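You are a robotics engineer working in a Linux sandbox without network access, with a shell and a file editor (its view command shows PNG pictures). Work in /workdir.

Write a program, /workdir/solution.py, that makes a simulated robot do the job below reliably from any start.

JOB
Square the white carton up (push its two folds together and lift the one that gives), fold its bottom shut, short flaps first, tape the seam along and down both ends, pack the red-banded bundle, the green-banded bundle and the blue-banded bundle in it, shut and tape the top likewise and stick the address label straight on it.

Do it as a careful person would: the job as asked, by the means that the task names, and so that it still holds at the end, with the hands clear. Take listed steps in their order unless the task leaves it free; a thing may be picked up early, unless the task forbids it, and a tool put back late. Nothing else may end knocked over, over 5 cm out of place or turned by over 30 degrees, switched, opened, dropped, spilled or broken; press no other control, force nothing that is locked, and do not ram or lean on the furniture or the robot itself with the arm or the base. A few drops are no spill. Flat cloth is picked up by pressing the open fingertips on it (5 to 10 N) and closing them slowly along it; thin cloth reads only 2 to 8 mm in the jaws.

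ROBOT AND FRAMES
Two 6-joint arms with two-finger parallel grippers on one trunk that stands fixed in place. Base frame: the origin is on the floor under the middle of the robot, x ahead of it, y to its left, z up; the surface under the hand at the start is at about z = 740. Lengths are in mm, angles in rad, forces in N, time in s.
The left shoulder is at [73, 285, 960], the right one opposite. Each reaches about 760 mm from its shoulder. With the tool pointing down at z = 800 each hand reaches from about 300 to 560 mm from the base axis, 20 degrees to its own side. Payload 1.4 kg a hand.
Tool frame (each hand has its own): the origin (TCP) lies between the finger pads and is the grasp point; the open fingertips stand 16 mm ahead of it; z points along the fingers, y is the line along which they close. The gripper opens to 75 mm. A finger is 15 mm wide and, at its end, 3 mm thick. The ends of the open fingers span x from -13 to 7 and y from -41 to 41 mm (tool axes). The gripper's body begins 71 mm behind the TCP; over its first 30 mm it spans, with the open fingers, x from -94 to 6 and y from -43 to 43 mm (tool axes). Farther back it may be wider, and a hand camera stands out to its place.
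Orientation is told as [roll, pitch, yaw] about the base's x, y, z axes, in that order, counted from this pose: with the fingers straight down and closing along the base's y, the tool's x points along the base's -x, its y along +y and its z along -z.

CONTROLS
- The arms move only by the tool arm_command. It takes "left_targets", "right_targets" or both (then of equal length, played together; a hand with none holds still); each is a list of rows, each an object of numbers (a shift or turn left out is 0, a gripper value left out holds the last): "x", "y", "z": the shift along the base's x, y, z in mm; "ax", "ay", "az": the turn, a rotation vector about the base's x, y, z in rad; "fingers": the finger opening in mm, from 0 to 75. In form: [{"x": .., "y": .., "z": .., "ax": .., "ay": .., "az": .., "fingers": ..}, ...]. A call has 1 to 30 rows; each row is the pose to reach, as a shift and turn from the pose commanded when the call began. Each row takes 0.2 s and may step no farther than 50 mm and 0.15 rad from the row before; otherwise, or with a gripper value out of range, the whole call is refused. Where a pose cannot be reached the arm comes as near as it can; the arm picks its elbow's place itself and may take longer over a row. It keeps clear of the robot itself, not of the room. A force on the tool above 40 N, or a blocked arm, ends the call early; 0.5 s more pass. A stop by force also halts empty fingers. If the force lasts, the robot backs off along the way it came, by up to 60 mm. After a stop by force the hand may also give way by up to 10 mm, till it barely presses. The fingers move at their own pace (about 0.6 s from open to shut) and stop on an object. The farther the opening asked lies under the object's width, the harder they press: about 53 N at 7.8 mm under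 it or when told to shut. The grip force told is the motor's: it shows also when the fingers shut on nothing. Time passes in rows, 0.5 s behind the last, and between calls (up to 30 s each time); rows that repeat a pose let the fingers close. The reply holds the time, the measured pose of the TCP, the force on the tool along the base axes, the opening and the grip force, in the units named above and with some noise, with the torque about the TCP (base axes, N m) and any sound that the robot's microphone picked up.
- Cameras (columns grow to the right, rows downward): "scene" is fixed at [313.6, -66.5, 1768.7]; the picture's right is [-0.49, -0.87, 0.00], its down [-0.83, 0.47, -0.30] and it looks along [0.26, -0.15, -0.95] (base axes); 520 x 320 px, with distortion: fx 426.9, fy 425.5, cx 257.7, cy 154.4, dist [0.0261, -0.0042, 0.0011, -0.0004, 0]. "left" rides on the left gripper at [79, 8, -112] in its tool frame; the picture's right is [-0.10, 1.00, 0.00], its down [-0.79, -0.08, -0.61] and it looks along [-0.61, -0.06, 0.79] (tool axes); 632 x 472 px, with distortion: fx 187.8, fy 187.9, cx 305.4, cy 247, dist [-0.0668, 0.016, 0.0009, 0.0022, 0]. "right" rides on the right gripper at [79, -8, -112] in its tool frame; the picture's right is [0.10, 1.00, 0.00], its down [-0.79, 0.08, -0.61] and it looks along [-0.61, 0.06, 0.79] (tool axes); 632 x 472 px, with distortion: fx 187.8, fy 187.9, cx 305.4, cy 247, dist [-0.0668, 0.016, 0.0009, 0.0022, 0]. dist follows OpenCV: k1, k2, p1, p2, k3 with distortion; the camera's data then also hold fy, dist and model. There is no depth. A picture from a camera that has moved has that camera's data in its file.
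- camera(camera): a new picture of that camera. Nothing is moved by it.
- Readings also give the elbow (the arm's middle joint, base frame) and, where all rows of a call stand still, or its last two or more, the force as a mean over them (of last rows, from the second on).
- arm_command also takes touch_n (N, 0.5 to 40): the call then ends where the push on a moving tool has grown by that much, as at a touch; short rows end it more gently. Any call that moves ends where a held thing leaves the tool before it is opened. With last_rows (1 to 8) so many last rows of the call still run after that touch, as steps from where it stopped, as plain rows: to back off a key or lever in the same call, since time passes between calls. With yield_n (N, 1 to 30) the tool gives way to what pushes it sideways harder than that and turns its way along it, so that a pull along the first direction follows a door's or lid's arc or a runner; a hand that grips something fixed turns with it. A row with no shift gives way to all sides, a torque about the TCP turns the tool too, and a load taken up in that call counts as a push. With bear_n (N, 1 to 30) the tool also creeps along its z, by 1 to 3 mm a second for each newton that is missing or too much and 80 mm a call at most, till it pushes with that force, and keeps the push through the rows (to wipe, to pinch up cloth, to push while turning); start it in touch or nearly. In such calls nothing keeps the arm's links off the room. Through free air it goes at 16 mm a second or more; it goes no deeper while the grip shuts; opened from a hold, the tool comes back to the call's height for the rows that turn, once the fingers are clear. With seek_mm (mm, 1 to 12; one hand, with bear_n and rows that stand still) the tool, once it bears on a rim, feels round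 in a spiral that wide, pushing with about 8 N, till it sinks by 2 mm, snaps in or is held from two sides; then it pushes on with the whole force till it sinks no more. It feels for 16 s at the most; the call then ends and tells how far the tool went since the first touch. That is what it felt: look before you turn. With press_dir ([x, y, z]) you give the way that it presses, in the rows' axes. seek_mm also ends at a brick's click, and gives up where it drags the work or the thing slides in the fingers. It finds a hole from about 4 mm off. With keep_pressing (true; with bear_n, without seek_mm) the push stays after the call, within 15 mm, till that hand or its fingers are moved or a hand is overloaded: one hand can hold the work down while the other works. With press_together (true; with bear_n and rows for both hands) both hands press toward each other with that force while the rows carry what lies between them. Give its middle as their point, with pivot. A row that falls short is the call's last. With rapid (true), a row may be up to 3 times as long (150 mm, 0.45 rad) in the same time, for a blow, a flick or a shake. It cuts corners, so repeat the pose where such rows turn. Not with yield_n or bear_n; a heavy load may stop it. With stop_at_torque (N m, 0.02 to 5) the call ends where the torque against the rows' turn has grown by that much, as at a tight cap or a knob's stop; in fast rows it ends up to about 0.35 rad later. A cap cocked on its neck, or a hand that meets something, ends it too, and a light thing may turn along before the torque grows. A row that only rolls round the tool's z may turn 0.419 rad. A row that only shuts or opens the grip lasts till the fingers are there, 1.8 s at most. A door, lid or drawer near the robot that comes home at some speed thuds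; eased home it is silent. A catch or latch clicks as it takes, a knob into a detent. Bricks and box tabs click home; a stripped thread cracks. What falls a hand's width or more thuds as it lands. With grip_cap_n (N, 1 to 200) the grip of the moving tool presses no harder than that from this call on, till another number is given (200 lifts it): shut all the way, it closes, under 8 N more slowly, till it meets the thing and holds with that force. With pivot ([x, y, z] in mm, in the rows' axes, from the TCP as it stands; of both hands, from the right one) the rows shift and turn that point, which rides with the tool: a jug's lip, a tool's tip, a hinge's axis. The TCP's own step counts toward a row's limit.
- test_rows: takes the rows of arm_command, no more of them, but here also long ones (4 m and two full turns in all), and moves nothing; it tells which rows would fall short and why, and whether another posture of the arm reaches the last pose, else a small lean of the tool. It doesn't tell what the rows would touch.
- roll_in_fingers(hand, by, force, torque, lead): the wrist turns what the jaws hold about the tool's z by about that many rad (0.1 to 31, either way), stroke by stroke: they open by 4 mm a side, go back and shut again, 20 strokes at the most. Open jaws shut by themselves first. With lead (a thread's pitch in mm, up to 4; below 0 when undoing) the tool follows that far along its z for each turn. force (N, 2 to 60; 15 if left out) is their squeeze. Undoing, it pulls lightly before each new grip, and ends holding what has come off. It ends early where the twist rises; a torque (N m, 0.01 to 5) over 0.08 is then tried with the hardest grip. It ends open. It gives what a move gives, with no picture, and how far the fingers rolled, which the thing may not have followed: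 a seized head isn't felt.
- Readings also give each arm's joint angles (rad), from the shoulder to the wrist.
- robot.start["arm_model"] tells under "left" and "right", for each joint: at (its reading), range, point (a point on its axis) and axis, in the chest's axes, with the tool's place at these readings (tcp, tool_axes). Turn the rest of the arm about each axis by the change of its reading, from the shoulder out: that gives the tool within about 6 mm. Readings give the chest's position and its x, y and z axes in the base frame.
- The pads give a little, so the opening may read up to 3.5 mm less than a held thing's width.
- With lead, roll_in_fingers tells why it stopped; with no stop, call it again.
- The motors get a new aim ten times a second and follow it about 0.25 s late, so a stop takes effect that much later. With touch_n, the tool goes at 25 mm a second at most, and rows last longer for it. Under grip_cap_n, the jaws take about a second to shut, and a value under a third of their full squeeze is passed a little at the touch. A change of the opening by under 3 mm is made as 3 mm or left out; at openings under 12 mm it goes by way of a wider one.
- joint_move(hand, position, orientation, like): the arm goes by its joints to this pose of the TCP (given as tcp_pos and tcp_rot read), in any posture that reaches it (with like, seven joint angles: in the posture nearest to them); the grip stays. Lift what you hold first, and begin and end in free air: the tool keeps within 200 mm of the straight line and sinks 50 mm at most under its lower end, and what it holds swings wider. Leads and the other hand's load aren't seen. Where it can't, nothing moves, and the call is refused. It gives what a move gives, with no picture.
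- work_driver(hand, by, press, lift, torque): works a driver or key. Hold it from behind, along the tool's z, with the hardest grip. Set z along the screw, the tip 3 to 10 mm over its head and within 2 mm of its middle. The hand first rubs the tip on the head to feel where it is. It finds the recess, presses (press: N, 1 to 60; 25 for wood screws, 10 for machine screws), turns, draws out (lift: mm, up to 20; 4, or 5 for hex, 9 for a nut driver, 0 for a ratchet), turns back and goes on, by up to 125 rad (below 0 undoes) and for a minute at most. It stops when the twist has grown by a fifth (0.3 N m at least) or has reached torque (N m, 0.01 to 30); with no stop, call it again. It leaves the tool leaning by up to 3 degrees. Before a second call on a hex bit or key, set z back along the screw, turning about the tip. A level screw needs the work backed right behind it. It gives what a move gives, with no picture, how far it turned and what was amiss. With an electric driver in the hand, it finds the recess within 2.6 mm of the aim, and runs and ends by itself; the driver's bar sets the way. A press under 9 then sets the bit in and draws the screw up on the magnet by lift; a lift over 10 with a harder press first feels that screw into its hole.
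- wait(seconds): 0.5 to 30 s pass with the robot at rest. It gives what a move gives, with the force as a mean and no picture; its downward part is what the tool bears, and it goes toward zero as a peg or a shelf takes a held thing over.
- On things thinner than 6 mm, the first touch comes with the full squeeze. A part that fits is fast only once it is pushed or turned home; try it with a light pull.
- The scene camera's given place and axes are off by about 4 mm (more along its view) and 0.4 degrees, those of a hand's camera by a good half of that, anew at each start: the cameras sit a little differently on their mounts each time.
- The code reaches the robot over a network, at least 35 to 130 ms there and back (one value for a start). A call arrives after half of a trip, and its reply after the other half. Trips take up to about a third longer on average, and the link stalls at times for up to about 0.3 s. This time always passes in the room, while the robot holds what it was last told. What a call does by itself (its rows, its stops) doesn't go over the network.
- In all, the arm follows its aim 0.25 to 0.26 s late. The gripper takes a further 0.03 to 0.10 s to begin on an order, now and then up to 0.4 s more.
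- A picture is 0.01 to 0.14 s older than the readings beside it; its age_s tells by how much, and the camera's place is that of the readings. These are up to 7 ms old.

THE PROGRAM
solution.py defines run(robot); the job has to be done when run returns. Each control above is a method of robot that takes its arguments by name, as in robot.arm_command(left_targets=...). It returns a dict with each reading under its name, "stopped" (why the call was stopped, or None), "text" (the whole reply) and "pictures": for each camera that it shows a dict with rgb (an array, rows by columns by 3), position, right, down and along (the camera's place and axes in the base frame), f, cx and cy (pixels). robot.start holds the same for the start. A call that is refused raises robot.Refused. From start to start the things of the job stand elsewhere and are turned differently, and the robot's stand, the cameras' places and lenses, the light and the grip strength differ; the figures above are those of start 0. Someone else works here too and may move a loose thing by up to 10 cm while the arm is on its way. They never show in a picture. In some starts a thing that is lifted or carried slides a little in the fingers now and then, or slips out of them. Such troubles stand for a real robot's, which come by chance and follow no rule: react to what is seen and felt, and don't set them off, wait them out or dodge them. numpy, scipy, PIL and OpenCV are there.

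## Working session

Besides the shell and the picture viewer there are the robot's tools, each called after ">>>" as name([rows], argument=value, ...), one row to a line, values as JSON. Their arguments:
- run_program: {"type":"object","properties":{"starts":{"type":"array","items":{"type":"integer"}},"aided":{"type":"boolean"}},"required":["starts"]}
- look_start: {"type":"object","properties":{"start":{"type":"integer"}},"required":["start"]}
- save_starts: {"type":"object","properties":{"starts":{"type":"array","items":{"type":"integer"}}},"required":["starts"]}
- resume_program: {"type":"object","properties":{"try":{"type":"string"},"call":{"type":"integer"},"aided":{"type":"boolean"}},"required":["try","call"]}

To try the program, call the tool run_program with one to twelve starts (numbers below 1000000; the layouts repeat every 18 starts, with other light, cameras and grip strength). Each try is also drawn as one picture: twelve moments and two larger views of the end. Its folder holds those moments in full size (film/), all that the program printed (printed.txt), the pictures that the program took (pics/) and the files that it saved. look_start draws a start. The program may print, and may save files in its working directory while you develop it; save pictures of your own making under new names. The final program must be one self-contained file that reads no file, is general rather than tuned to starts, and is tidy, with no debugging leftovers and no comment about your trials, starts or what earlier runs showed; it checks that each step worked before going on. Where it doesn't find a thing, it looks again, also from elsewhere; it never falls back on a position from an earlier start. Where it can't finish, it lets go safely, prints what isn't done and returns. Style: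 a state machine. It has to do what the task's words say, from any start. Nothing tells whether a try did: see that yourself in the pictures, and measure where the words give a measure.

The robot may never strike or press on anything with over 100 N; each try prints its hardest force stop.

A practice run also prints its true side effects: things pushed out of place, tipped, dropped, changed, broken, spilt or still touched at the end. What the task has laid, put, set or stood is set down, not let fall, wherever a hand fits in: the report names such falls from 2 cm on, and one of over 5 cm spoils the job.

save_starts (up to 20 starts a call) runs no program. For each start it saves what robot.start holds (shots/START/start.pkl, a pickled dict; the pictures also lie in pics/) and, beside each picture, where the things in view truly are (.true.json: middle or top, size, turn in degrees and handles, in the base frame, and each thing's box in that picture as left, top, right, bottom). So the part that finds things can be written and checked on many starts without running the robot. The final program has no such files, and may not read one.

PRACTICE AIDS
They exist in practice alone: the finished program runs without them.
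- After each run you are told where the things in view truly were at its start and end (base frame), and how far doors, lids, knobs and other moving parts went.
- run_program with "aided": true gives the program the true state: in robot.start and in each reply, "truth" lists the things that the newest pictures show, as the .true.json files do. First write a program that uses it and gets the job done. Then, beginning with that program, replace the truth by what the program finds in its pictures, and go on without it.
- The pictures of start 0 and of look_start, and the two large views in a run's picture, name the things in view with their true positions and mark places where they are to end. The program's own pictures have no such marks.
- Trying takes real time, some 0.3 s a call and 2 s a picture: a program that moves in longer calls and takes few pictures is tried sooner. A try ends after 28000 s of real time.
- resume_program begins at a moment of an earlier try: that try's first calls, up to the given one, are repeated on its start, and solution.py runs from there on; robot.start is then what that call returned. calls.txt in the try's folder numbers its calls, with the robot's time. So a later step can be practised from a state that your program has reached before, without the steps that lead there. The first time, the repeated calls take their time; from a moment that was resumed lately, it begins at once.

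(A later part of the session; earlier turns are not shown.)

```bash
cd /workdir; cat src/c_see.py src/d_carton.py src/dbg.py
```

```text
# ---------------------------------------------------------------- seeing

class Shot:
    """A picture from a hand's camera, with the state of both arms when it was taken."""

    def __init__(self, body, arm, picture):
        self.arm, self.bent, self.rgb = arm, arm.bent(), picture['rgb']
        self.lens = (picture['f'], picture['fy'], picture['cx'], picture['cy'], *picture['dist'][:4])
        given = Pose(picture['position'], axes(picture['along'], x=np.array(picture['right'])))
        self.mount = arm.read.inverse() @ given
        self.arms = {one: (one.q.copy(), one.opening, one.load) for one in body.arms}

    def camera(self, errors=None):
        errors = self.arm.errors if errors is None else errors
        return (self.arm.true_pose(self.bent, errors) @ self.mount).nudged(errors[9:])

    def project(self, points, camera=None):
        """Pixels of points; those behind or beside the camera come out far outside the picture."""
        fx, fy, cx, cy, k1, k2, p1, p2 = self.lens
        local = (camera or self.camera()).local(points)
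        depth = np.maximum(local[..., 2], 0.2 * norm(local) + 1e-6)
        u, v = local[..., 0] / depth, local[..., 1] / depth
        r2 = u * u + v * v
        gain = 1 + k1 * r2 + k2 * r2 * r2 + 1e4 * (depth > local[..., 2])
        return np.stack([fx * (u * gain + 2 * p1 * u * v + p2 * (r2 + 2 * u * u)) + cx,
                         fy * (v * gain + p1 * (r2 + 2 * v * v) + 2 * p2 * u * v) + cy], -1)

    def inside(self, pixels, border=4):
        size = np.array(self.rgb.shape[1::-1])
        return ((pixels > border) & (pixels < size - 1 - border)).all(-1)

    def sees(self, points, blocks=(), slack=0.0):
        """Which points lie in the picture with neither the robot nor one of the blocks in front."""
        camera = self.camera()
        seen = self.inside(self.project(points, camera))
        rays = points[seen] - camera.p
        length = norm(rays)
        rays = rays / length[:, None]
        free = np.ones(len(rays), bool)
        for arm, (q, opening, load) in self.arms.items():
            centres, radii = arm.balls(q, opening, load)
            centres = centres - camera.p
            keep = norm(centres) > radii + 30
            centres, radii = centres[keep], radii[keep] + (5 if arm is self.arm else 7 + slack)
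            along = rays @ centres.T
            across = (centres ** 2).sum(-1) - along ** 2
            free &= ~((across < radii ** 2) & (along > 0) & (along < length[:, None] + radii)).any(-1)
        for thing in (SHELF, *blocks):
            origin, way = thing.pose.local(camera.p), rays @ thing.pose.R + 1e-9
            a, b = (-thing.half - origin) / way, (thing.half - origin) / way
            enter, leave = np.minimum(a, b).max(-1), np.maximum(a, b).min(-1)
            free &= ~((enter < leave) & (leave > 0) & (enter < length - 4))
        seen[seen] = free
        return seen


def sample(image, pixels):
    return map_coordinates(image, [pixels[..., 1], pixels[..., 0]], order=1, mode='nearest')


def blurred(image, sigma):
    return cv2.GaussianBlur(image.astype(np.float32), (0, 0), sigma)


class Outline:
    """Points on the edges of bright faces, each with the way along its edge and the way out of its face."""

    def __init__(self, edges, spacing=5.0, trim=5.0):
        points, along, out, index = [], [], [], []
        for k, (a, b, outward) in enumerate(edges):
            a, b = np.array(a, float), np.array(b, float)
            length = norm(b - a)
            for t in np.linspace(trim, length - trim, max(2, int(length / spacing))):
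                points.append(a + (b - a) * t / length)
                along.append((b - a) / length)
                out.append(outward)
                index.append(k)
        self.points, self.along, self.out, self.index = map(np.array, (points, along, out, index))

    def pixels(self, shot, pose, camera):
        """Where the points show, and the outward normals of their edges in the picture."""
        at, ahead, beside = (shot.project(pose.at(self.points + d), camera) for d in (0, self.along, self.out))
        normal = unit((ahead - at)[:, ::-1] * [1, -1] + 1e-9)
        return at, normal * np.sign(((beside - at) * normal).sum(-1))[:, None]


def find_edges(image, at, normal, radius, least):
    """The steepest fall of the image along each normal, within a radius: places, and which were found."""
    steps = np.arange(-radius, radius + 0.01, 0.25)
    line = at[:, None] + steps[:, None] * normal[:, None]
    fall = sample(image, line - 0.75 * normal[:, None]) - sample(image, line + 0.75 * normal[:, None])
    peak, top = fall.argmax(1), fall.max(1)
    weight = np.clip(fall - 0.7 * top[:, None], 0, None) * (np.abs(steps - steps[peak][:, None]) < 2)
    offset = (weight * steps).sum(1) / (weight.sum(1) + 1e-9)
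    return at + offset[:, None] * normal, (top > least) & (peak > 0) & (peak < len(steps) - 1)


def whiteness(shot):
    return shot.rgb.min(-1)


def sight_line(shot, outline, pose):
    """Lays an outline on a picture whose camera may be some degrees off; gives the edge points found."""
    camera, coarse, fine = shot.camera(), blurred(whiteness(shot), 2.0), blurred(whiteness(shot), 0.6)
    seen = shot.sees(pose.at(outline.points), slack=15)

    def contrast(change):
        at, normal = outline.pixels(shot, pose, camera.nudged(change))
        fall = np.clip(sample(coarse, at - 3 * normal) - sample(coarse, at + 3 * normal), -20, 60)
        return fall[seen & shot.inside(at)].sum()

    tilts = np.arange(-7.2, 7.3, 1.2)
    change = np.array(max(((0, 0, 0, a, b, c) for a in tilts for b in tilts for c in (-5, -2.5, 0, 2.5, 5)),
                          key=contrast))
    for radius in (8, 5, 3, 2):
        at, normal = outline.pixels(shot, pose, camera.nudged(change))
        found, good = find_edges(fine, at, normal, radius, 14)
        good &= seen & shot.inside(at)
        if good.sum() < 40:
            return None
        points, found, normal = pose.at(outline.points[good]), found[good], normal[good]

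        def misfit(x):
            return ((shot.project(points, camera.nudged(x)) - found) * normal).sum(-1)

        change = solve(misfit, change, [15] * 3 + [3] * 3, max(0.4, radius / 6), 4)[0]
    if np.median(np.abs(misfit(change))) > 0.5 or good.sum() < 0.5 * seen.sum():
        return None
    return outline.points[good], found, normal


def calibrate(sightings, pose):
    """Finds the errors of the arms, and the pose of the flat carton, from its outline in many pictures."""
    arms = list({shot.arm: None for shot, _ in sightings})

    def placed(x):
        return pose.nudged([x[0], x[1], 0, 0, 0, x[2]])

    def misfit(x):
        parts = []
        for shot, (points, found, normal) in sightings:
            first = 3 + 15 * arms.index(shot.arm)
            camera = shot.camera(x[first:first + 15])
            parts.append(((shot.project(placed(x).at(points[::2]), camera) - found[::2]) * normal[::2]).sum(-1))
        return np.concatenate(parts)

    spread = [1.5] * 6 + [6, 4, 2] + [2.5] * 3 + [0.2] * 3
    x = np.zeros(3 + 15 * len(arms))
    x = solve(misfit, x, np.array([40, 40, 8] + spread * len(arms)) / 1.5, 0.4, 9)[0]
    for k, arm in enumerate(arms):
        arm.errors = x[3 + 15 * k:18 + 15 * k]
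    return placed(x), np.median(np.abs(misfit(x)))


def flat_outline():
    """The upper faces of the flat carton's flaps; x runs from its left fold to the right, y to its top."""
    def height(x):
        return 6.3 + 5.2 * min(x + 185, 150) / 150

    edges = []
    for side in (1, -1):
        for x0, x1, end in ((-183, -38, 123.5), (-32.4, 183, 127.2)):
            edges += [((x0, side * end, height(x0)), (x1, side * end, height(x1)), side * Y),
                      ((x0, side * 51, height(x0)), (x0, side * end, height(x0)), -X),
                      ((x1, side * 51, height(x1)), (x1, side * end, height(x1)), X)]
    return Outline(edges)


# ---------------------------------------------------------------- the carton

HALF = np.array([110.0, 75.0, 50.5])    # inner half sizes; x along the seam, z toward the top flaps
BOARD, FLAP = 3.0, 77.0
SIDES = {'left': -X, 'right': X, 'front': Y, 'back': -Y}
SHORT, LONG = ('left', 'right'), ('front', 'back')
TOP, BOTTOM = 1, -1


def half_width(side):
    return HALF[1] if side in SHORT else HALF[0]


class Carton:
    """The opened carton: its pose, how far it is out of square, and how far each flap is folded in."""

    def __init__(self, pose, skew=0.0, angles=None):
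        self.pose, self.skew = pose, skew
        self.angles = {(side, end): 0.0 for side in SIDES for end in (TOP, BOTTOM)} | (angles or {})

    def at(self, pose):
        return Carton(pose, self.skew, self.angles)

    def folded(self, angles):
        return Carton(self.pose, self.skew, self.angles | angles)

    def wall(self, side, end=TOP):
        """The frame in the middle of a wall's inner face: y toward one end, z outward."""
        n, leaning = SIDES[side], about(Z, self.skew) @ SIDES[side]
        middle, out = (n * HALF[0], leaning) if side in SHORT else (leaning * HALF[1], n)
        return self.pose @ Pose(middle, axes(out, y=end * Z))

    def flap(self, side, end, angle=None):
        """The frame in the middle of a flap's crease: y toward its free edge, z out of its outer face."""
        angle = self.angles[side, end] if angle is None else angle
        return self.wall(side, end) @ Pose([0, 46.5 if side in SHORT else 50.5, 0], about(X, -angle))

    def blocks(self):
        parts = {}
        for side in SIDES:
            width = half_width(side)
            parts[f'carton {side} wall'] = block(self.wall(side), (-width, -50.5, 0), (width, 50.5, BOARD))
            for end in (TOP, BOTTOM):
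                parts[f'carton {side} flap {end}'] = block(self.flap(side, end), (3 - width, 0, 0), (width - 3, FLAP, BOARD))
        return parts
import pickle, time, os

import pickle, time
np.set_printoptions(precision=2, suppress=True, linewidth=200)
TRUTH = {}
_note = Body.note
def note(self, reply):
    self.reply = reply
    self.calls = getattr(self, 'calls', -1) + 1
    with open('log.pkl', 'ab') as f: pickle.dump({k: v for k, v in reply.items() if k not in ('pictures', 'arm_model')}, f)
    for t in reply.get('truth') or []: TRUTH[t['name']] = t
    if reply.get('stopped'): print("STOP", BASE + self.calls, reply['stopped'][:150])
    for k in reply:
        if 'out of reach' in k: print("SHORT", BASE + self.calls, k[:5], reply[k])
    if reply.get('sound') or 'sound' in reply.get('text', ''): print("SOUND", BASE + self.calls, [l for l in reply['text'].split('\n') if 'sound' in l])
    return _note(self, reply)
Body.note = note
def snap(b, arm, name=None):
    if arm == 'scene':
        pic = b.note(b.robot.camera(camera='scene'))['pictures']['scene']
        cv2.imwrite(name + '.png', pic['rgb'][..., ::-1]); return
    s = Shot(b, arm, b.note(b.robot.camera(camera=arm.name))['pictures'][arm.name])
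    if name:
        cv2.imwrite(name + '.png', s.rgb[..., ::-1]); keep(s, name, b)
    return s
def keep(s, name, b):
    pickle.dump(dict(arm=s.arm.name, bent=s.bent, rgb=s.rgb, lens=s.lens, mount=(s.mount.p, s.mount.R), arms={a.name: v for a, v in s.arms.items()},
                     errors={a.name: a.errors for a in b.arms}, truth=b.reply.get('truth')), open(name + '.pkl', 'wb'))
def tr(b, keys=('carton',)):
    out = []
    for t in b.reply.get('truth') or []:
        n = t['name']
        if not any(k in n for k in keys) or 'leaflet' in n: continue
        s = ''.join(w[0] for w in n.replace('white carton', '').split()).upper() or 'C'
        if 'flap' in n: s = n.split()[2][0].upper() + n.split()[3][0]
        if 'now' in t: out.append(f"{s}={t['now']:.0f}" + (f"@{[int(x) for x in t['pivot']]}".replace(' ', '') if 'wall' in n else ''))
        elif 'inside' not in n: out.append(f"{s}:{[int(x) for x in t.get('centre', t.get('top'))]} yaw {t.get('yaw')} tilt {t.get('tilt')}")
    return ' '.join(sorted(out))
def st(b, arm, F=None, tag='', keys=('carton',), point=TIP):
    F = F or Pose(); p = arm.true_pose()
    print(f"[{BASE + b.calls}]{tag} {arm.name[0]} {F.local(p.at(point))} off{(p.at(point) - arm.aim.pose.at(point)) @ F.R} F{-arm.force @ F.R} o{arm.opening:.0f}", tr(b, keys))
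def true_flat():
    lw, bw = TRUTH['white carton left wall'], TRUTH['white carton back wall']
    x = unit((np.array(bw['pivot']) - lw['pivot']) * [1, 1, 0]); c = np.array(bw['pivot']) - 185.3 * x
    return flat_pose(c[0], c[1], math.atan2(x[1], x[0]))
def true_things(b):
    for n, t in TRUTH.items():
        if 'size' in t and 'centre' in t and 'carton inside' not in n:
            size = list(t['size']); c = np.array(t['centre'])
            if 'label' in n: size = [130, 170, 150]; c[2] = 740
            b.things[n] = Block(Pose(c, about(Z, t['yaw'] * DEG)), size)
def tip_pose(F, tip, z, x=None, y=None):
    R = F.R @ axes(np.array(z, float), x=None if x is None else np.array(x, float), y=None if y is None else np.array(y, float))
    return Pose(F.at(tip) - R @ TIP, R)
def start1(b):
    b.right.errors = np.array([0.88, -0.78, 0.09, -0.8, 0.99, 2.87, -1.74, 1.15, -0.88, -2.78, 0.1, -2.47, -0.21, -0.18, -0.07])
    b.left.errors = np.array([-0.31, -1.2, 1.45, 0.33, 0.23, -4.14, 1.8, -1.2, -1.83, -1.26, 0.16, 1.21, 0.04, -0.01, 0.1])
    for a in b.arms: b.rebase(a)
    T = flat_pose(627, 207, math.atan2(-0.702, -0.712))
    b.things['wall'] = block(T, (-200, -2000, -800), (0, 2000, 2000))
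    true_things(b)
    return T
def look_flat(b, arm, C, name=None):
    s = snap(b, arm, name); m = sight_line(s, flat_outline(), C)
    if m is None: print('no sight'); return C
    x = solve(lambda x: ((s.project(C.nudged(x).at(m[0])) - m[1]) * m[2]).sum(-1), np.zeros(6), [20, 20, 1.5, .3, .3, 5], 0.5, 6)[0]
    print('seen', x); return C.nudged(x)
def best(b, arm, poses, cost=0, **kw):
    P = Pose([p.p for p in poses], [p.R for p in poses]); r = b.rate(arm, P, touching=True, **kw); i = int((r - cost).argmax())
    print('best', arm.name, i, 'of', len(poses), 'rate %.2f' % r[i]); return poses[i]
def why(b, arm, pose, **kw):
    q, room = arm.reach(pose); out = {'room': round(float(room), 2)}
    names = list(b.things) + ['arm']
    for n in names:
        c = float(b.clearance(arm, q, ignore=tuple(m for m in names if m != n), touching=True, **kw))
        base = float(b.clearance(arm, q, ignore=tuple(names), touching=True, **kw))
        if c < base - 1e-6 and c < 20: out[n] = round(c)
    out['base'] = round(base); print('why', arm.name, out, np.round(q, 2))
import base64, zlib
BASE, STATE = 0, None
def plain(o, top=False):
    if isinstance(o, Arm) and not top: return ('@arm', o.name)
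    if isinstance(o, (Body, np.random.Generator)) and not top: return ('@body',)
    if o is SHELF: return ('@shelf',)
    if type(o).__name__ in globals() and hasattr(o, '__dict__') and isinstance(globals()[type(o).__name__], type):
        return ('@', type(o).__name__, {k: plain(v) for k, v in o.__dict__.items() if k not in ('robot', 'reply', 'random', 'rgb')})
    if isinstance(o, dict): return ('@d', [(plain(k), plain(v)) for k, v in o.items()])
    if isinstance(o, list): return [plain(v) for v in o]
    if isinstance(o, tuple): return ('@t', [plain(v) for v in o])
    return o
def unplain(o, b):
    if isinstance(o, list): return [unplain(v, b) for v in o]
    if not isinstance(o, tuple): return o
    if o[0] == '@arm': return getattr(b, o[1])
    if o[0] == '@body': return b
    if o[0] == '@shelf': return SHELF
    if o[0] == '@t': return tuple(unplain(v, b) for v in o[1])
    if o[0] == '@d': return {unplain(k, b): unplain(v, b) for k, v in o[1]}
    c = globals()[o[1]]; x = c.__new__(c); x.__dict__.update({k: unplain(v, b) for k, v in o[2].items()}); return x
MEMO = {}
def dump(b, after=True):
    if after: b._kept = [plain(a, True) for a in b.arms]
    arms = [plain(a, True) for a in b.arms]
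    for a, k in zip(arms, getattr(b, '_kept', arms)): a[2].update({n: k[2][n] for n in ('aim', 'sent', 'trim')})
    with open('state.pkl', 'ab') as f:
        pickle.dump((BASE + b.calls, pickle.dumps(dict(arms=arms, things=plain(b.things), memo=plain(MEMO), truth=TRUTH))), f)
def restore(b):
    s = pickle.loads(zlib.decompress(base64.b64decode(STATE)))
    for a, d in zip(b.arms, s['arms']): a.__dict__.update(unplain(d, b).__dict__)
    b.things = unplain(s['things'], b); MEMO.update(unplain(s['memo'], b)); TRUTH.update({**s['truth'], **TRUTH}); dump(b)
def _wrap(f):
    def g(self, *a, **k):
        dump(self, False); r = f(self, *a, **k); dump(self); return r
    return g
Body.play = _wrap(Body.play)
def true_box(b):
    K = Carton(Pose()); A, B = [], []
    now = {t['name']: t for t in b.reply.get('truth') or []}
    th = [t['now'] if 'back' not in n else 180 - t['now'] for T in (now, TRUTH) for n, t in T.items() if 'wall' in n and 'now' in t]
    K.skew = (90 - th[0]) * DEG
    for side in SIDES:
        t = now.get(f'white carton {side} wall')
        if t: A.append(K.wall(side).at([0, 0, 1.5])); B.append(t['centre'])
        for end, e in ((1, 'top'), (-1, 'bottom')):
            t = TRUTH.get(f'white carton {side} {e} flap')
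            if t: K.angles[side, end] = t['now'] * DEG
            if t and t['name'] in now: A.append(K.flap(side, end).at([0, 38.5, 1.5])); B.append(t['centre'])
    A, B = np.array(A), np.array(B); R = Rotation.align_vectors(B - B.mean(0), A - A.mean(0))[0].as_matrix()
    K.pose = Pose(B.mean(0) - R @ A.mean(0), R); K.fit = np.abs(K.pose.at(A) - B).max(); K.n = len(A); put(b, K); return K
def put(b, K):
    b.things.pop('carton', None); b.things.update(K.blocks())
def show_box(b, tag=''):
    K = true_box(b); P = K.pose; th = [t['now'] if 'back' not in t['name'] else 180 - t['now'] for t in b.reply['truth'] if 'wall' in t['name'] and 'now' in t]
    seen = {t['name'] for t in b.reply['truth']}
    fl = ' '.join(f"{s[0].upper()}{'t' if e > 0 else 'b'}{a / DEG:.0f}" + ('' if f"white carton {s} {'top' if e > 0 else 'bottom'} flap" in seen else '?') for (s, e), a in K.angles.items() if abs(a) > 1.5 * DEG)
    print(f"[{BASE + b.calls}]{tag} box {np.round(P.p)} yaw {yaw_of(P) / DEG:.0f} xz {P.R[2, 0]:.2f} zz {P.R[2, 2]:.2f} th {90 - K.skew / DEG:.0f} {fl}" + (f" fit {K.fit:.0f}" if K.fit > 2.5 else '') + (f" n={K.n}" if K.n < 4 else '')); return K
def brief(b, arm, F=None, point=TIP):
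    F = F or Pose(); p = arm.true_pose()
    print(f"   {arm.name[0]} {np.round(F.local(p.at(point)))} off{np.round((p.at(point) - arm.aim.pose.at(point)) @ F.R)} F{np.round(-arm.force @ F.R)}")
DRY = 'DRY' in os.environ
```

```bash
cd /workdir; cat src/x_*.py; cat go.sh p2.sh; cat an/lib.py src/off.py
```

```text
def pinch_fold(b, K, side, end, arms, top=50, press=3):
    K0 = K.at(Pose()); G, names = pinches(K0, [(side, end)], depth=2, steps=6); G = K0.flap(side, end).inverse() @ G
    A = np.linspace(K.angles[side, end], top * DEG, 5); opts = []
    room = np.min([hand_room(K0.folded({(side, end): a}), K0.flap(side, end, a) @ G, o, f'carton {side} flap {end}') for a, o in ((A[0], 24), (A[2], 24), (A[-1], 3))], 0)
    drop(b, K)
    for arm in arms:
        r = np.min([b.rate(arm, K.flap(side, end, a) @ G, opening=24, touching=True) for a in A[::2]] + [room / 6], 0); opts.append((r.max(), arm, r.argmax()))
    r, arm, k = max(opts, key=lambda o: o[0]); print('pinch fold', arm.name, names[k], round(r, 2), room[k]); put(b, K)
    take(b, K, arm, K0.flap(side, end) @ G[k]); K1 = show_box(b, 'pinched'); M = -K.wall(side, end).R[:, 0]
    b.follow({arm: [Step(K.flap(side, end, a) @ G[k], -press * Z, moment=M * 330 * min(1, (a - A[0]) / 0.4)) for a in A]}, 60); show_box(b, 'folded'); brief(b, arm)
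    P = K.flap(side, end, 0.5 * A[-1]) @ G[k]; b.move(arm, P, speed=60); b.grip(arm, 24); b.shift(arm, -40 * P.R[:, 2])
    if DRY: K = K.folded({(side, end): 24 * DEG}); put(b, K); return K
    return show_box(b, 'free')
def push_plan(b, arm, K, side, end, angles, both, r=58, opening=0, s=0):
    spots, scores = [], []; K0 = K.at(Pose())
    for phi in angles:
        fold = {(n, end): max(phi * DEG, K.angles[n, end]) for n in (side, both)}; K2 = K.folded(fold); f = K2.flap(side, end); drop(b, K)
        spot = f.at([s, r, 6]); P = Pose(spot - TURNS @ TIP, TURNS); score = b.rate(arm, P, opening=opening, ignore=('arm',)); ok = np.flatnonzero(score > 0)
        B = hand_balls(opening); B = B[B[:, 2] < 0]; c = P[ok].at(B[:, :3]); room = np.min([(t.distance(c) - B[:, 3]).min(-1) for t in K2.blocks().values()], 0)
        half = (c - K.pose.p) @ b.away[arm] - B[:, 3]
        score[ok] = np.minimum(score[ok], np.minimum(room / 10, (half.min(-1) + 15) / 20)); spots.append((spot, f)); scores.append(score)
    put(b, K); turns, worst = b.sequence(scores, stiff=1.5); print('push', arm.name, side, round(worst, 2), np.array([s.max() for s in scores]), np.round(turns[[0, -1], :, 2] @ K.pose.R, 2).ravel())
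    return [(Pose(p - Rm @ TIP, Rm), f) for (p, f), Rm in zip(spots, turns)]
def absorb(b, arm, gain=0.7):
    limit = np.array([.05, .05, .05, .15, .15, .1])
    arm.trim = np.clip(arm.trim + gain * (arm.reach(arm.aim.pose)[0] - arm.reach(arm.true_pose())[0]), -limit, limit)
def push_pair(b, K, sides, end, angles, r=58, moment=350, places=(0, 0)):
    P = {}; b.away = b.__dict__.get('away') or {a: K.wall(s).R[:, 2] for a, s in zip(b.arms, sides)}
    for arm, side, other, s in zip(b.arms, sides, sides[::-1], places): P[arm] = push_plan(b, arm, K, side, end, angles, other, r, s=s)
    del b.away
    for arm in b.arms: p, f = P[arm][0]; b.travel(arm, p + 15 * f.R[:, 2], 0); b.settle(arm)
    for k, phi in enumerate(angles):
        b.follow({a: [Step(P[a][k][0], -P[a][k][1].R[:, 2] * np.clip((phi - K.angles[s, end] / DEG) / 25, 0, 1) * moment / r)] for a, s in zip(b.arms, sides)}, 60); K2 = show_box(b, phi)
        print('      ', *[np.round(K2.flap(s, end).local(a.true_pose().at(TIP))) for a, s in zip(b.arms, sides)], *[np.round(-a.force @ K2.flap(s, end).R) for a, s in zip(b.arms, sides)], *[np.round(norm(a.true_pose().p - a.aim.pose.p)) for a in b.arms])
        for a in b.arms: absorb(b, a)
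    return P
def home(b, arm): b.travel(arm, Pose([330, 150 if arm is b.left else -420, 1010], READ_UPRIGHT))
def fork_pose(K, side, end, turn_, s, height, opening, gap=1.0):
    """Jaws astride a wall, the outer finger beside it; height of the tips over the crease."""
    W = K.wall(side, end); R = W.R @ turn_
    return Pose(W.at([s, 46.5 + height, BOARD + gap - opening / 2]) - R @ TIP, R)
def crease(b, K, arm, side, end):
    opts = []; K2 = K.folded({(side, end): 170 * DEG}); K0 = K2.at(Pose()); drop(b, K)
    for tau in (-15, -8, 0, 8, 15):
        for sg in (1, -1):
            T = about(Z, tau * DEG) @ axes(-Y, y=sg * Z)
            for s in range(-50, 51, 5):
                P = stack([fork_pose(K, side, end, T, s, h, o) for h, o in ((40, 55), (-28, 40), (-28, 14))])
                others = [t for n, t in K2.blocks().items() if side not in n]; B = hand_balls(40); c = P[1:].at(B[:, :3])
                room = np.min([(t.distance(c) - B[:, 3]).min() for t in others]); opts.append((min(b.rate(arm, P, opening=40).min(), room / 10), tau, s, T, room))
    r, tau, s, T, room = max(opts, key=lambda o: o[0]); print('crease', round(r, 2), tau, s, round(room)); put(b, K)
    b.travel(arm, fork_pose(K, side, end, T, s, 45, 55, 4), 55); b.settle(arm)
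    for h, o, F in ((10, 55, 2), (-8, 50, 6), (-20, 45, 6), (-28, 35, 6), (-28, 22, 4), (-28, 11, 3)):
        b.follow({arm: [Step(fork_pose(K, side, end, T, s, h, o, 2), -F * Z, o)] * 2}, 40); K2 = show_box(b, (h, o)); print('     ', np.round(K2.wall(side, end).local(arm.true_pose().at(TIP)) - [0, 46.5, 0]), arm.opening, arm.squeeze)
        absorb(b, arm, 0.5)
    arm.trim *= 0; b.follow({arm: [Step(fork_pose(K, side, end, T, s, h, o, 4), None, o) for h, o in ((-20, 30), (0, 45), (45, 55))]}, 60)
    if DRY: K = K.folded({(side, end): 92 * DEG}); put(b, K); return K
    return show_box(b, 'free')
def carry_fold(b, K, arm, side, end, goal, top=75, press=3):
    K0 = K.at(Pose()); G, names = pinches(K0, [(side, end)], depth=4, steps=6); G = K0.flap(side, end).inverse() @ G; KG = K.at(goal)
    A = np.linspace(K.angles[side, end], top * DEG, 5)
    room = np.min([hand_room(K0.folded({(side, end): a}), K0.flap(side, end, a) @ G, o, f'carton {side} flap {end}') for a, o in ((A[0], 24), (A[2], 24), (A[-1], 3))], 0); drop(b, K)
    r = np.min([b.rate(arm, F @ G, opening=24, touching=True) for F in [K.flap(side, end)] + [KG.flap(side, end, a) for a in A[::2]]] + [room / 6], 0); k = r.argmax(); print('carry fold', names[k], round(r[k], 2)); put(b, K); g = G[k]
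    take(b, K, arm, K0.flap(side, end) @ g); drop(b, K)
    b.follow({arm: [Step(K.flap(side, end) @ g + 25 * Z), Step(KG.flap(side, end) @ g + 25 * Z), Step(KG.flap(side, end) @ g)]}, 70); b.settle(arm); show_box(b, 'moved'); M = -KG.wall(side, end).R[:, 0]
    b.follow({arm: [Step(KG.flap(side, end, a) @ g, -press * Z, moment=M * 330 * min(1, (a - A[0]) / 0.4)) for a in A]}, 60); show_box(b, 'folded'); brief(b, arm)
    P = KG.flap(side, end, 0.5 * A[-1]) @ g; b.move(arm, P, speed=60); b.grip(arm, 24); b.shift(arm, -40 * P.R[:, 2])
    if DRY: K = KG.folded({(side, end): 37 * DEG}); put(b, K); return K
    return show_box(b, 'free')
ROLLER, ROLLER_R = np.array([110.0, -62, 0]), 12.5
GUN_BALLS = np.array([(26 * math.cos(a), 26 * math.sin(a), 0, 30) for a in np.arange(6) * math.pi / 3] + [(110, -62, z, 13) for z in (-16, 0, 16)] + [(70, -35, z, 18) for z in (-12, 12)]
                     + [(x, -24, 0, 16) for x in range(-70, -181, -22)], float)
def true_gun():
    t = TRUTH['red tape gun']; return Pose(t['centre'], about(Z, t['yaw'] * DEG)) @ Pose([31.4, 6.2, 0])
def gun_grip(x=-90, tilt=0.0, depth=4, flip=1):
    R = about(Y, -tilt * DEG) @ axes(-Z, x=X if flip else -X); return Pose(np.array([x, -24, 0]) + depth * R[:, 2], R)
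def gun_pose(centre, t, alpha):
    """the roller's centre, the way of travel, and the handle's angle above it"""
    a = alpha * DEG; x = -(math.cos(a) * t + math.sin(a) * Z); y = -math.sin(a) * t + math.cos(a) * Z; R = np.column_stack([x, y, np.cross(x, y)])
    return Pose(centre - R @ ROLLER, R)
def look_at(b, arm, spot, eye, wide=25):
    """a pose from which the camera, near eye, sees the spot"""
    cam = np.array([79, 8 * arm.side, -112.]); view = unit([-0.1, 0, 1]); eyes = eye + np.random.default_rng(0).normal(0, wide, (12, 3)); P = []
    for e in eyes:
        ok = TURNS[(TURNS @ view) @ unit(spot - e) > 0.96]; P.append((e - ok @ cam, ok))
    P = Pose(np.vstack([p[0] for p in P]), np.vstack([p[1] for p in P])); r = b.rate(arm, P); print('look', round(r.max(), 2)); return P[int((r + 0.1 * P.R[:, 2, 0]).argmax())]
def gun_truth(b):
    for t in b.reply.get('truth') or []:
        if 'tape' in t['name']: print('    ', {k: v for k, v in t.items() if k not in ('box',)})
def stack(P): return Pose([p.p for p in P], [p.R for p in P])
def bar_point(sg): return np.array([-40, sg * 65.0, -58])
def bar_pose(spot, way, sg, pitch=10, roll=0):
    """The lower finger's ridge (sg: the side of the tool's y that is down) on a spot, the fingers pointing along way."""
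    R = axes(way * math.cos(pitch * DEG) - Z * math.sin(pitch * DEG), y=-sg * Z) @ about(Z, roll * DEG)
    return Pose(spot - R @ bar_point(sg), R)
EDGE = np.array([7.0, 0, 16])
def wall(): return TRUTH['white carton left wall']['now']
def edge_pose(C, side, tilt, lean=0.0, gap=0.0):
    z = np.array([-side * math.tan(tilt), lean, -1]); R = C.R @ axes(z, x=-side * X)
    return Pose(C.at([side * (185 + gap), 0, 15 * math.sin(tilt) + 3 * abs(lean)]) - R @ EDGE, R)
def fold_poses(b, arm, K, side, end, angles, r=60, places=(-35, 0, 35), steepest=0.75, **kw):
    spots, scores = [], []; was = dict(K.angles)
    for phi in angles:
        K.angles[side, end] = phi * DEG
        if kw.get('both'): K.angles[kw['both'], end] = phi * DEG
        put(b, K); f = K.flap(side, end, phi * DEG)
        opts = [f.at([s, r, 6]) for s in places]; spots.append((opts, f))
        steep = np.clip(steepest + (TURNS[:, :, 2] @ f.R[:, 2]), 0, None) + kw.get('cost', 0)
        scores.append([b.fitness(arm, p, opening=0, ignore=kw.get('ignore', ())) - steep for p in opts])
    K.angles = was; put(b, K)
    res = [b.sequence([s[k] for s in scores]) for k in range(len(places))]; k = int(np.argmax([r[1] for r in res])); print('fold', [round(float(r[1]), 2) for r in res])
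    return [(Pose(o[k] - Rm @ TIP, Rm), f) for (o, f), Rm in zip(spots, res[k][0])]
def level(P):
    """nearest pose that stands level"""
    R = P.R.copy(); k = int(np.abs(R[2]).argmax()); up = np.sign(R[2, k]) * R[:, k]
    return Pose(P.p, turn(np.cross(up, Z)) @ R)
def lathe(b, K, goal, angle, spot, force=8):
    L, R = b.left, b.right; start = K.pose; n = int(abs(angle) / (16 * DEG)) + 1; height = TABLE + 165
    end = Pose(goal.p, goal.R @ about(X, -angle)); path = [start]
    for t in np.linspace(0, 1, n + 1):
        P = start.toward(end, t); P = Pose([P.p[0], P.p[1], height], P.R @ about(X, t * angle)); path.append(P)
    path.append(goal)
    O = [(a, r) for a in (0, 12, -12, 25, -25, 40, -40) for r in range(0, 360, 15)]
    grips = [tip_pose(Pose(R=about(X, r * DEG)), about(X, -r * DEG) @ (spot + [-113 - 7 * abs(math.sin(a * DEG)), 0, 0]), (math.cos(a * DEG), 0, math.sin(a * DEG)), y=Y) for a, r in O]
    G = Pose([g.p for g in grips], [g.R for g in grips]); sl, sr = [], []
    for P in path:
        K.pose = P; put(b, K); sl.append(b.rate(L, P @ G, opening=44, touching=True, ignore=('arm',)))
        sr.append(b.fitness(R, P.at(spot + [116, 0, 0]), opening=0, ignore=('arm',)) - np.clip(0.6 + TURNS[:, :, 2] @ P.R[:, 0], 0, None))
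    sl = np.min(sl, 0) - np.array([abs(a) / 200 for a, r in O]); g = grips[int(sl.argmax())]; turns, worst = b.sequence(sr, stiff=2); print('lathe', sl.max(), O[int(sl.argmax())], worst, turns[0][:, 2] @ start.R, turns[-1][:, 2] @ goal.R)
    K.pose = start; put(b, K)
    PL = [P @ g for P in path]; PR = [Pose(P.at(spot + [116, 0, 0]) - T @ TIP, T) for P, T in zip(path, turns)]; xs = [P.R[:, 0] for P in path]
    b.travel(R, PR[0] + 22 * xs[0], 0); b.travel(L, PL[0] + -22 * xs[0], 44)
    b.follow({L: [Step(PL[0] + -2 * xs[0])], R: [Step(PR[0] + 2 * xs[0])]}, 40); show_box(b, 'near')
    def step(k, F, d=0): return {L: Step(PL[k] + d * Z, F * xs[k]), R: Step(PR[k] + d * Z, -F * xs[k])}
    def go(*steps, speed=100): b.follow({a: [s[a] for s in steps] for a in b.arms}, speed); F = show_box(b).pose; brief(b, L, F); brief(b, R, F)
    go(step(0, force), speed=40); go(step(1, force)); [go(step(k, force), speed=70) for k in range(2, len(path) - 1)]
    go(step(-1, force, 10), step(-1, force, -2), speed=50); go(step(-1, 0), speed=40)
    b.follow({L: [Step(PL[-1] + -25 * xs[-1])], R: [Step(PR[-1] + 25 * xs[-1])]}, 60); return show_box(b, 'done')
def pinches(K, flaps, depth=10, steps=8):
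    """Tool poses in the carton's frame that take a flap by an edge."""
    out, names = [], []
    for side, end in flaps:
        f = K.at(Pose()).flap(side, end); w = (HALF[1] if SIDES[side][0] else HALF[0]) - 3
        spots = [((s * (w - 18), FLAP - depth), -Y) for s in np.linspace(-1, 1, 7)] + [((s * (w - depth), r), -s * X) for s in (1, -1) for r in (45, 60)]
        for (s, r), inward in spots:
            for a in range(-75, 76, steps):
                for sg in (1, -1):
                    R = axes(about(Z, a * DEG) @ inward, y=sg * Z)
                    out.append(f @ Pose(np.array([s, r, 1.5]) - R @ [-3, 0, 4], R)); names.append((side, end, round(s), r, 'free' if inward[1] else 'side', a, sg))
    return Pose([p.p for p in out], [p.R for p in out]), names
def lying(x, y, yaw): return Pose([x, y, TABLE + 78], about(Z, yaw * DEG) @ about(X, -90 * DEG))
def s2(x, y, yaw): return Pose([x, y, TABLE + 127.5], about(Z, yaw * DEG) @ about(X, math.pi))
def box_balls(K):
    pts = []
    for B in K.blocks().values():
        pts += [B.pose.at([a, c, 0]) for a in np.linspace(-1, 1, int(B.half[0] / 22) + 1) * (B.half[0] - 4) for c in np.array([-1, 1]) * (B.half[1] - 4)]
    return np.array(pts)
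def grip_scores(b, arm, K, P, G, names, **kw):
    was = K.pose; K.pose = P; put(b, K); own = np.array([f'carton {n[0]} flap {n[1]}' for n in names]); r = np.zeros(len(names))
    for o in set(own): r[own == o] = b.rate(arm, P @ G[own == o], opening=24, touching=True, ignore=('arm', o))
    K.pose = was; put(b, K); return r
def drop(b, K): [b.things.pop(n, None) for n in K.blocks()]
def plan_hold(b, K, flaps, goals, arms, cost=0.0):
    G, names = pinches(K, flaps); opts = []; goals = Pose([g.p for g in goals], [g.R for g in goals])
    for arm in arms:
        put(b, K); r0 = np.minimum(b.rate(arm, K.pose @ G, opening=24, touching=True, ignore=('carton',)), hand_room(K.at(Pose()), G, 24) / 8); keep = np.argsort(-r0)[:50]; drop(b, K)
        E = goals[:, None] @ G[keep]
        r = np.minimum(np.minimum(arm.reach(E)[1], arm.reach(E + 50 * Z)[1]) / 0.25, 1); r = np.minimum(r, r0[keep]) + 0.2 * (r + r0[keep]) - np.reshape(cost, (-1, 1))
        i, j = np.unravel_index(np.argsort(-r, axis=None)[:60], r.shape)
        r = np.minimum(r[i, j], 1.4 * b.rate(arm, E[i, j], opening=24, touching=True, ignore=('arm',))); k = r.argmax(); opts.append((r[k], arm, keep[j[k]], goals[i[k]]))
    r, arm, k, goal = max(opts, key=lambda o: o[0]); print('hold', arm.name, names[k], round(r, 2), goal.p, round(yaw_of(goal) / DEG)); put(b, K)
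    return arm, G[k], goal
def take(b, K, arm, g):
    P = K.pose @ g; b.travel(arm, P + -45 * P.R[:, 2], 30); b.settle(arm); b.move(arm, P, speed=50); b.grip(arm, 0); print('o', arm.opening)
def bring(b, K, arm, g, goal, swing=True):
    K2 = K if DRY else show_box(b, 'grip'); drop(b, K)
    pts = arm.true_pose().local(box_balls(K2)); arm.load = np.c_[pts, np.full(len(pts), 5.0)]
    b.shift(arm, 30 * Z, speed=60); show_box(b, 'up'); drop(b, K); E = goal @ g
    if swing: b.travel(arm, E + 30 * Z, pace=0.7)
    else: b.move(arm, E + 30 * Z)
    show_box(b, 'there'); drop(b, K)
    b.move(arm, E, speed=40); show_box(b, 'down'); brief(b, arm); b.grip(arm, 30); arm.load = np.zeros((0, 4)); b.shift(arm, -45 * E.R[:, 2], speed=60)
    if DRY: K = K.at(goal); put(b, K); return K
    return show_box(b, 'free')
def hand_room(K, G, opening, skip=None):
    B = hand_balls(opening); c = G.at(B[:, :3])
    return np.min([(t.distance(c) - B[:, 3]).min(-1) for n, t in K.blocks().items() if n != skip], 0)
#!/bin/bash
# go.sh eN.py RUN CALL : build and dry-run
cd /workdir; ./mk.sh $1 $2 $3 && timeout 550 python3 dry.py $2 $3 2>&1 | cut -c1-180 | grep -v '^ *$' | tail -${4:-12}
#!/bin/bash
d=$(ls -d /workdir/runs/* | tail -1); sed 's/ C:\[[^]]*\] yaw [-0-9.]* tilt 0//; s/ [A-Z][bt]=-\?0\b//g; s/ RW=[^ ]*//; s/\[ */[/g; s/  */ /g' $d/printed.txt | cut -c1-${1:-200}
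import glob,pickle,json,os,sys
os.environ['DRY']='1'
def load(*extra):
    s=''.join(open(f).read() for f in sorted(glob.glob('/workdir/src/[a-d]_*.py'))+['/workdir/src/dbg.py']+sorted(glob.glob('/workdir/src/x_*.py')))
    return s
def truth(n):
    return {t['name']:t for f in glob.glob(f'/workdir/shots/{n}/pics/*.true.json') for t in json.load(open(f))['things']}
class Rb:
    def __init__(s,n=1): s.start=pickle.load(open(f'/workdir/shots/{n}/start.pkl','rb'))
os.makedirs('/tmp/dry',exist_ok=True); os.chdir('/tmp/dry')
# offline helpers
import glob,os,sys
exec(''.join(open(f).read() for f in sorted(glob.glob('/workdir/src/[a-d]_*.py')))+open('/workdir/src/dbg.py').read())
ARMS={'left':Arm('left'),'right':Arm('right')}
def load(f,errors=True):
    d=pickle.load(open(f,'rb')); s=Shot.__new__(Shot); s.arm=ARMS[d['arm']]; s.bent=d['bent']; s.rgb=d['rgb']; s.lens=d['lens']; s.mount=Pose(*d['mount'])
    s.arms={ARMS[k]:v for k,v in d['arms'].items()}; s.truth=d['truth']
    if errors:
        for k,v in d['errors'].items(): ARMS[k].errors=v
    for t in d['truth'] or []: TRUTH[t['name']]=t
    return s
def save(n,im): cv2.imwrite(n,np.ascontiguousarray(im[...,::-1]))
def tile(ims,c):
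    h=max(i.shape[0] for i in ims); w=max(i.shape[1] for i in ims)
    W=np.zeros((h*((len(ims)+c-1)//c),w*c,3),np.uint8)
    for k,i in enumerate(ims): W[k//c*h:k//c*h+i.shape[0],k%c*w:k%c*w+i.shape[1]]=i if i.ndim==3 else i[...,None]
    return W
def last(): return sorted(glob.glob('/workdir/runs/*'))[-1]
```

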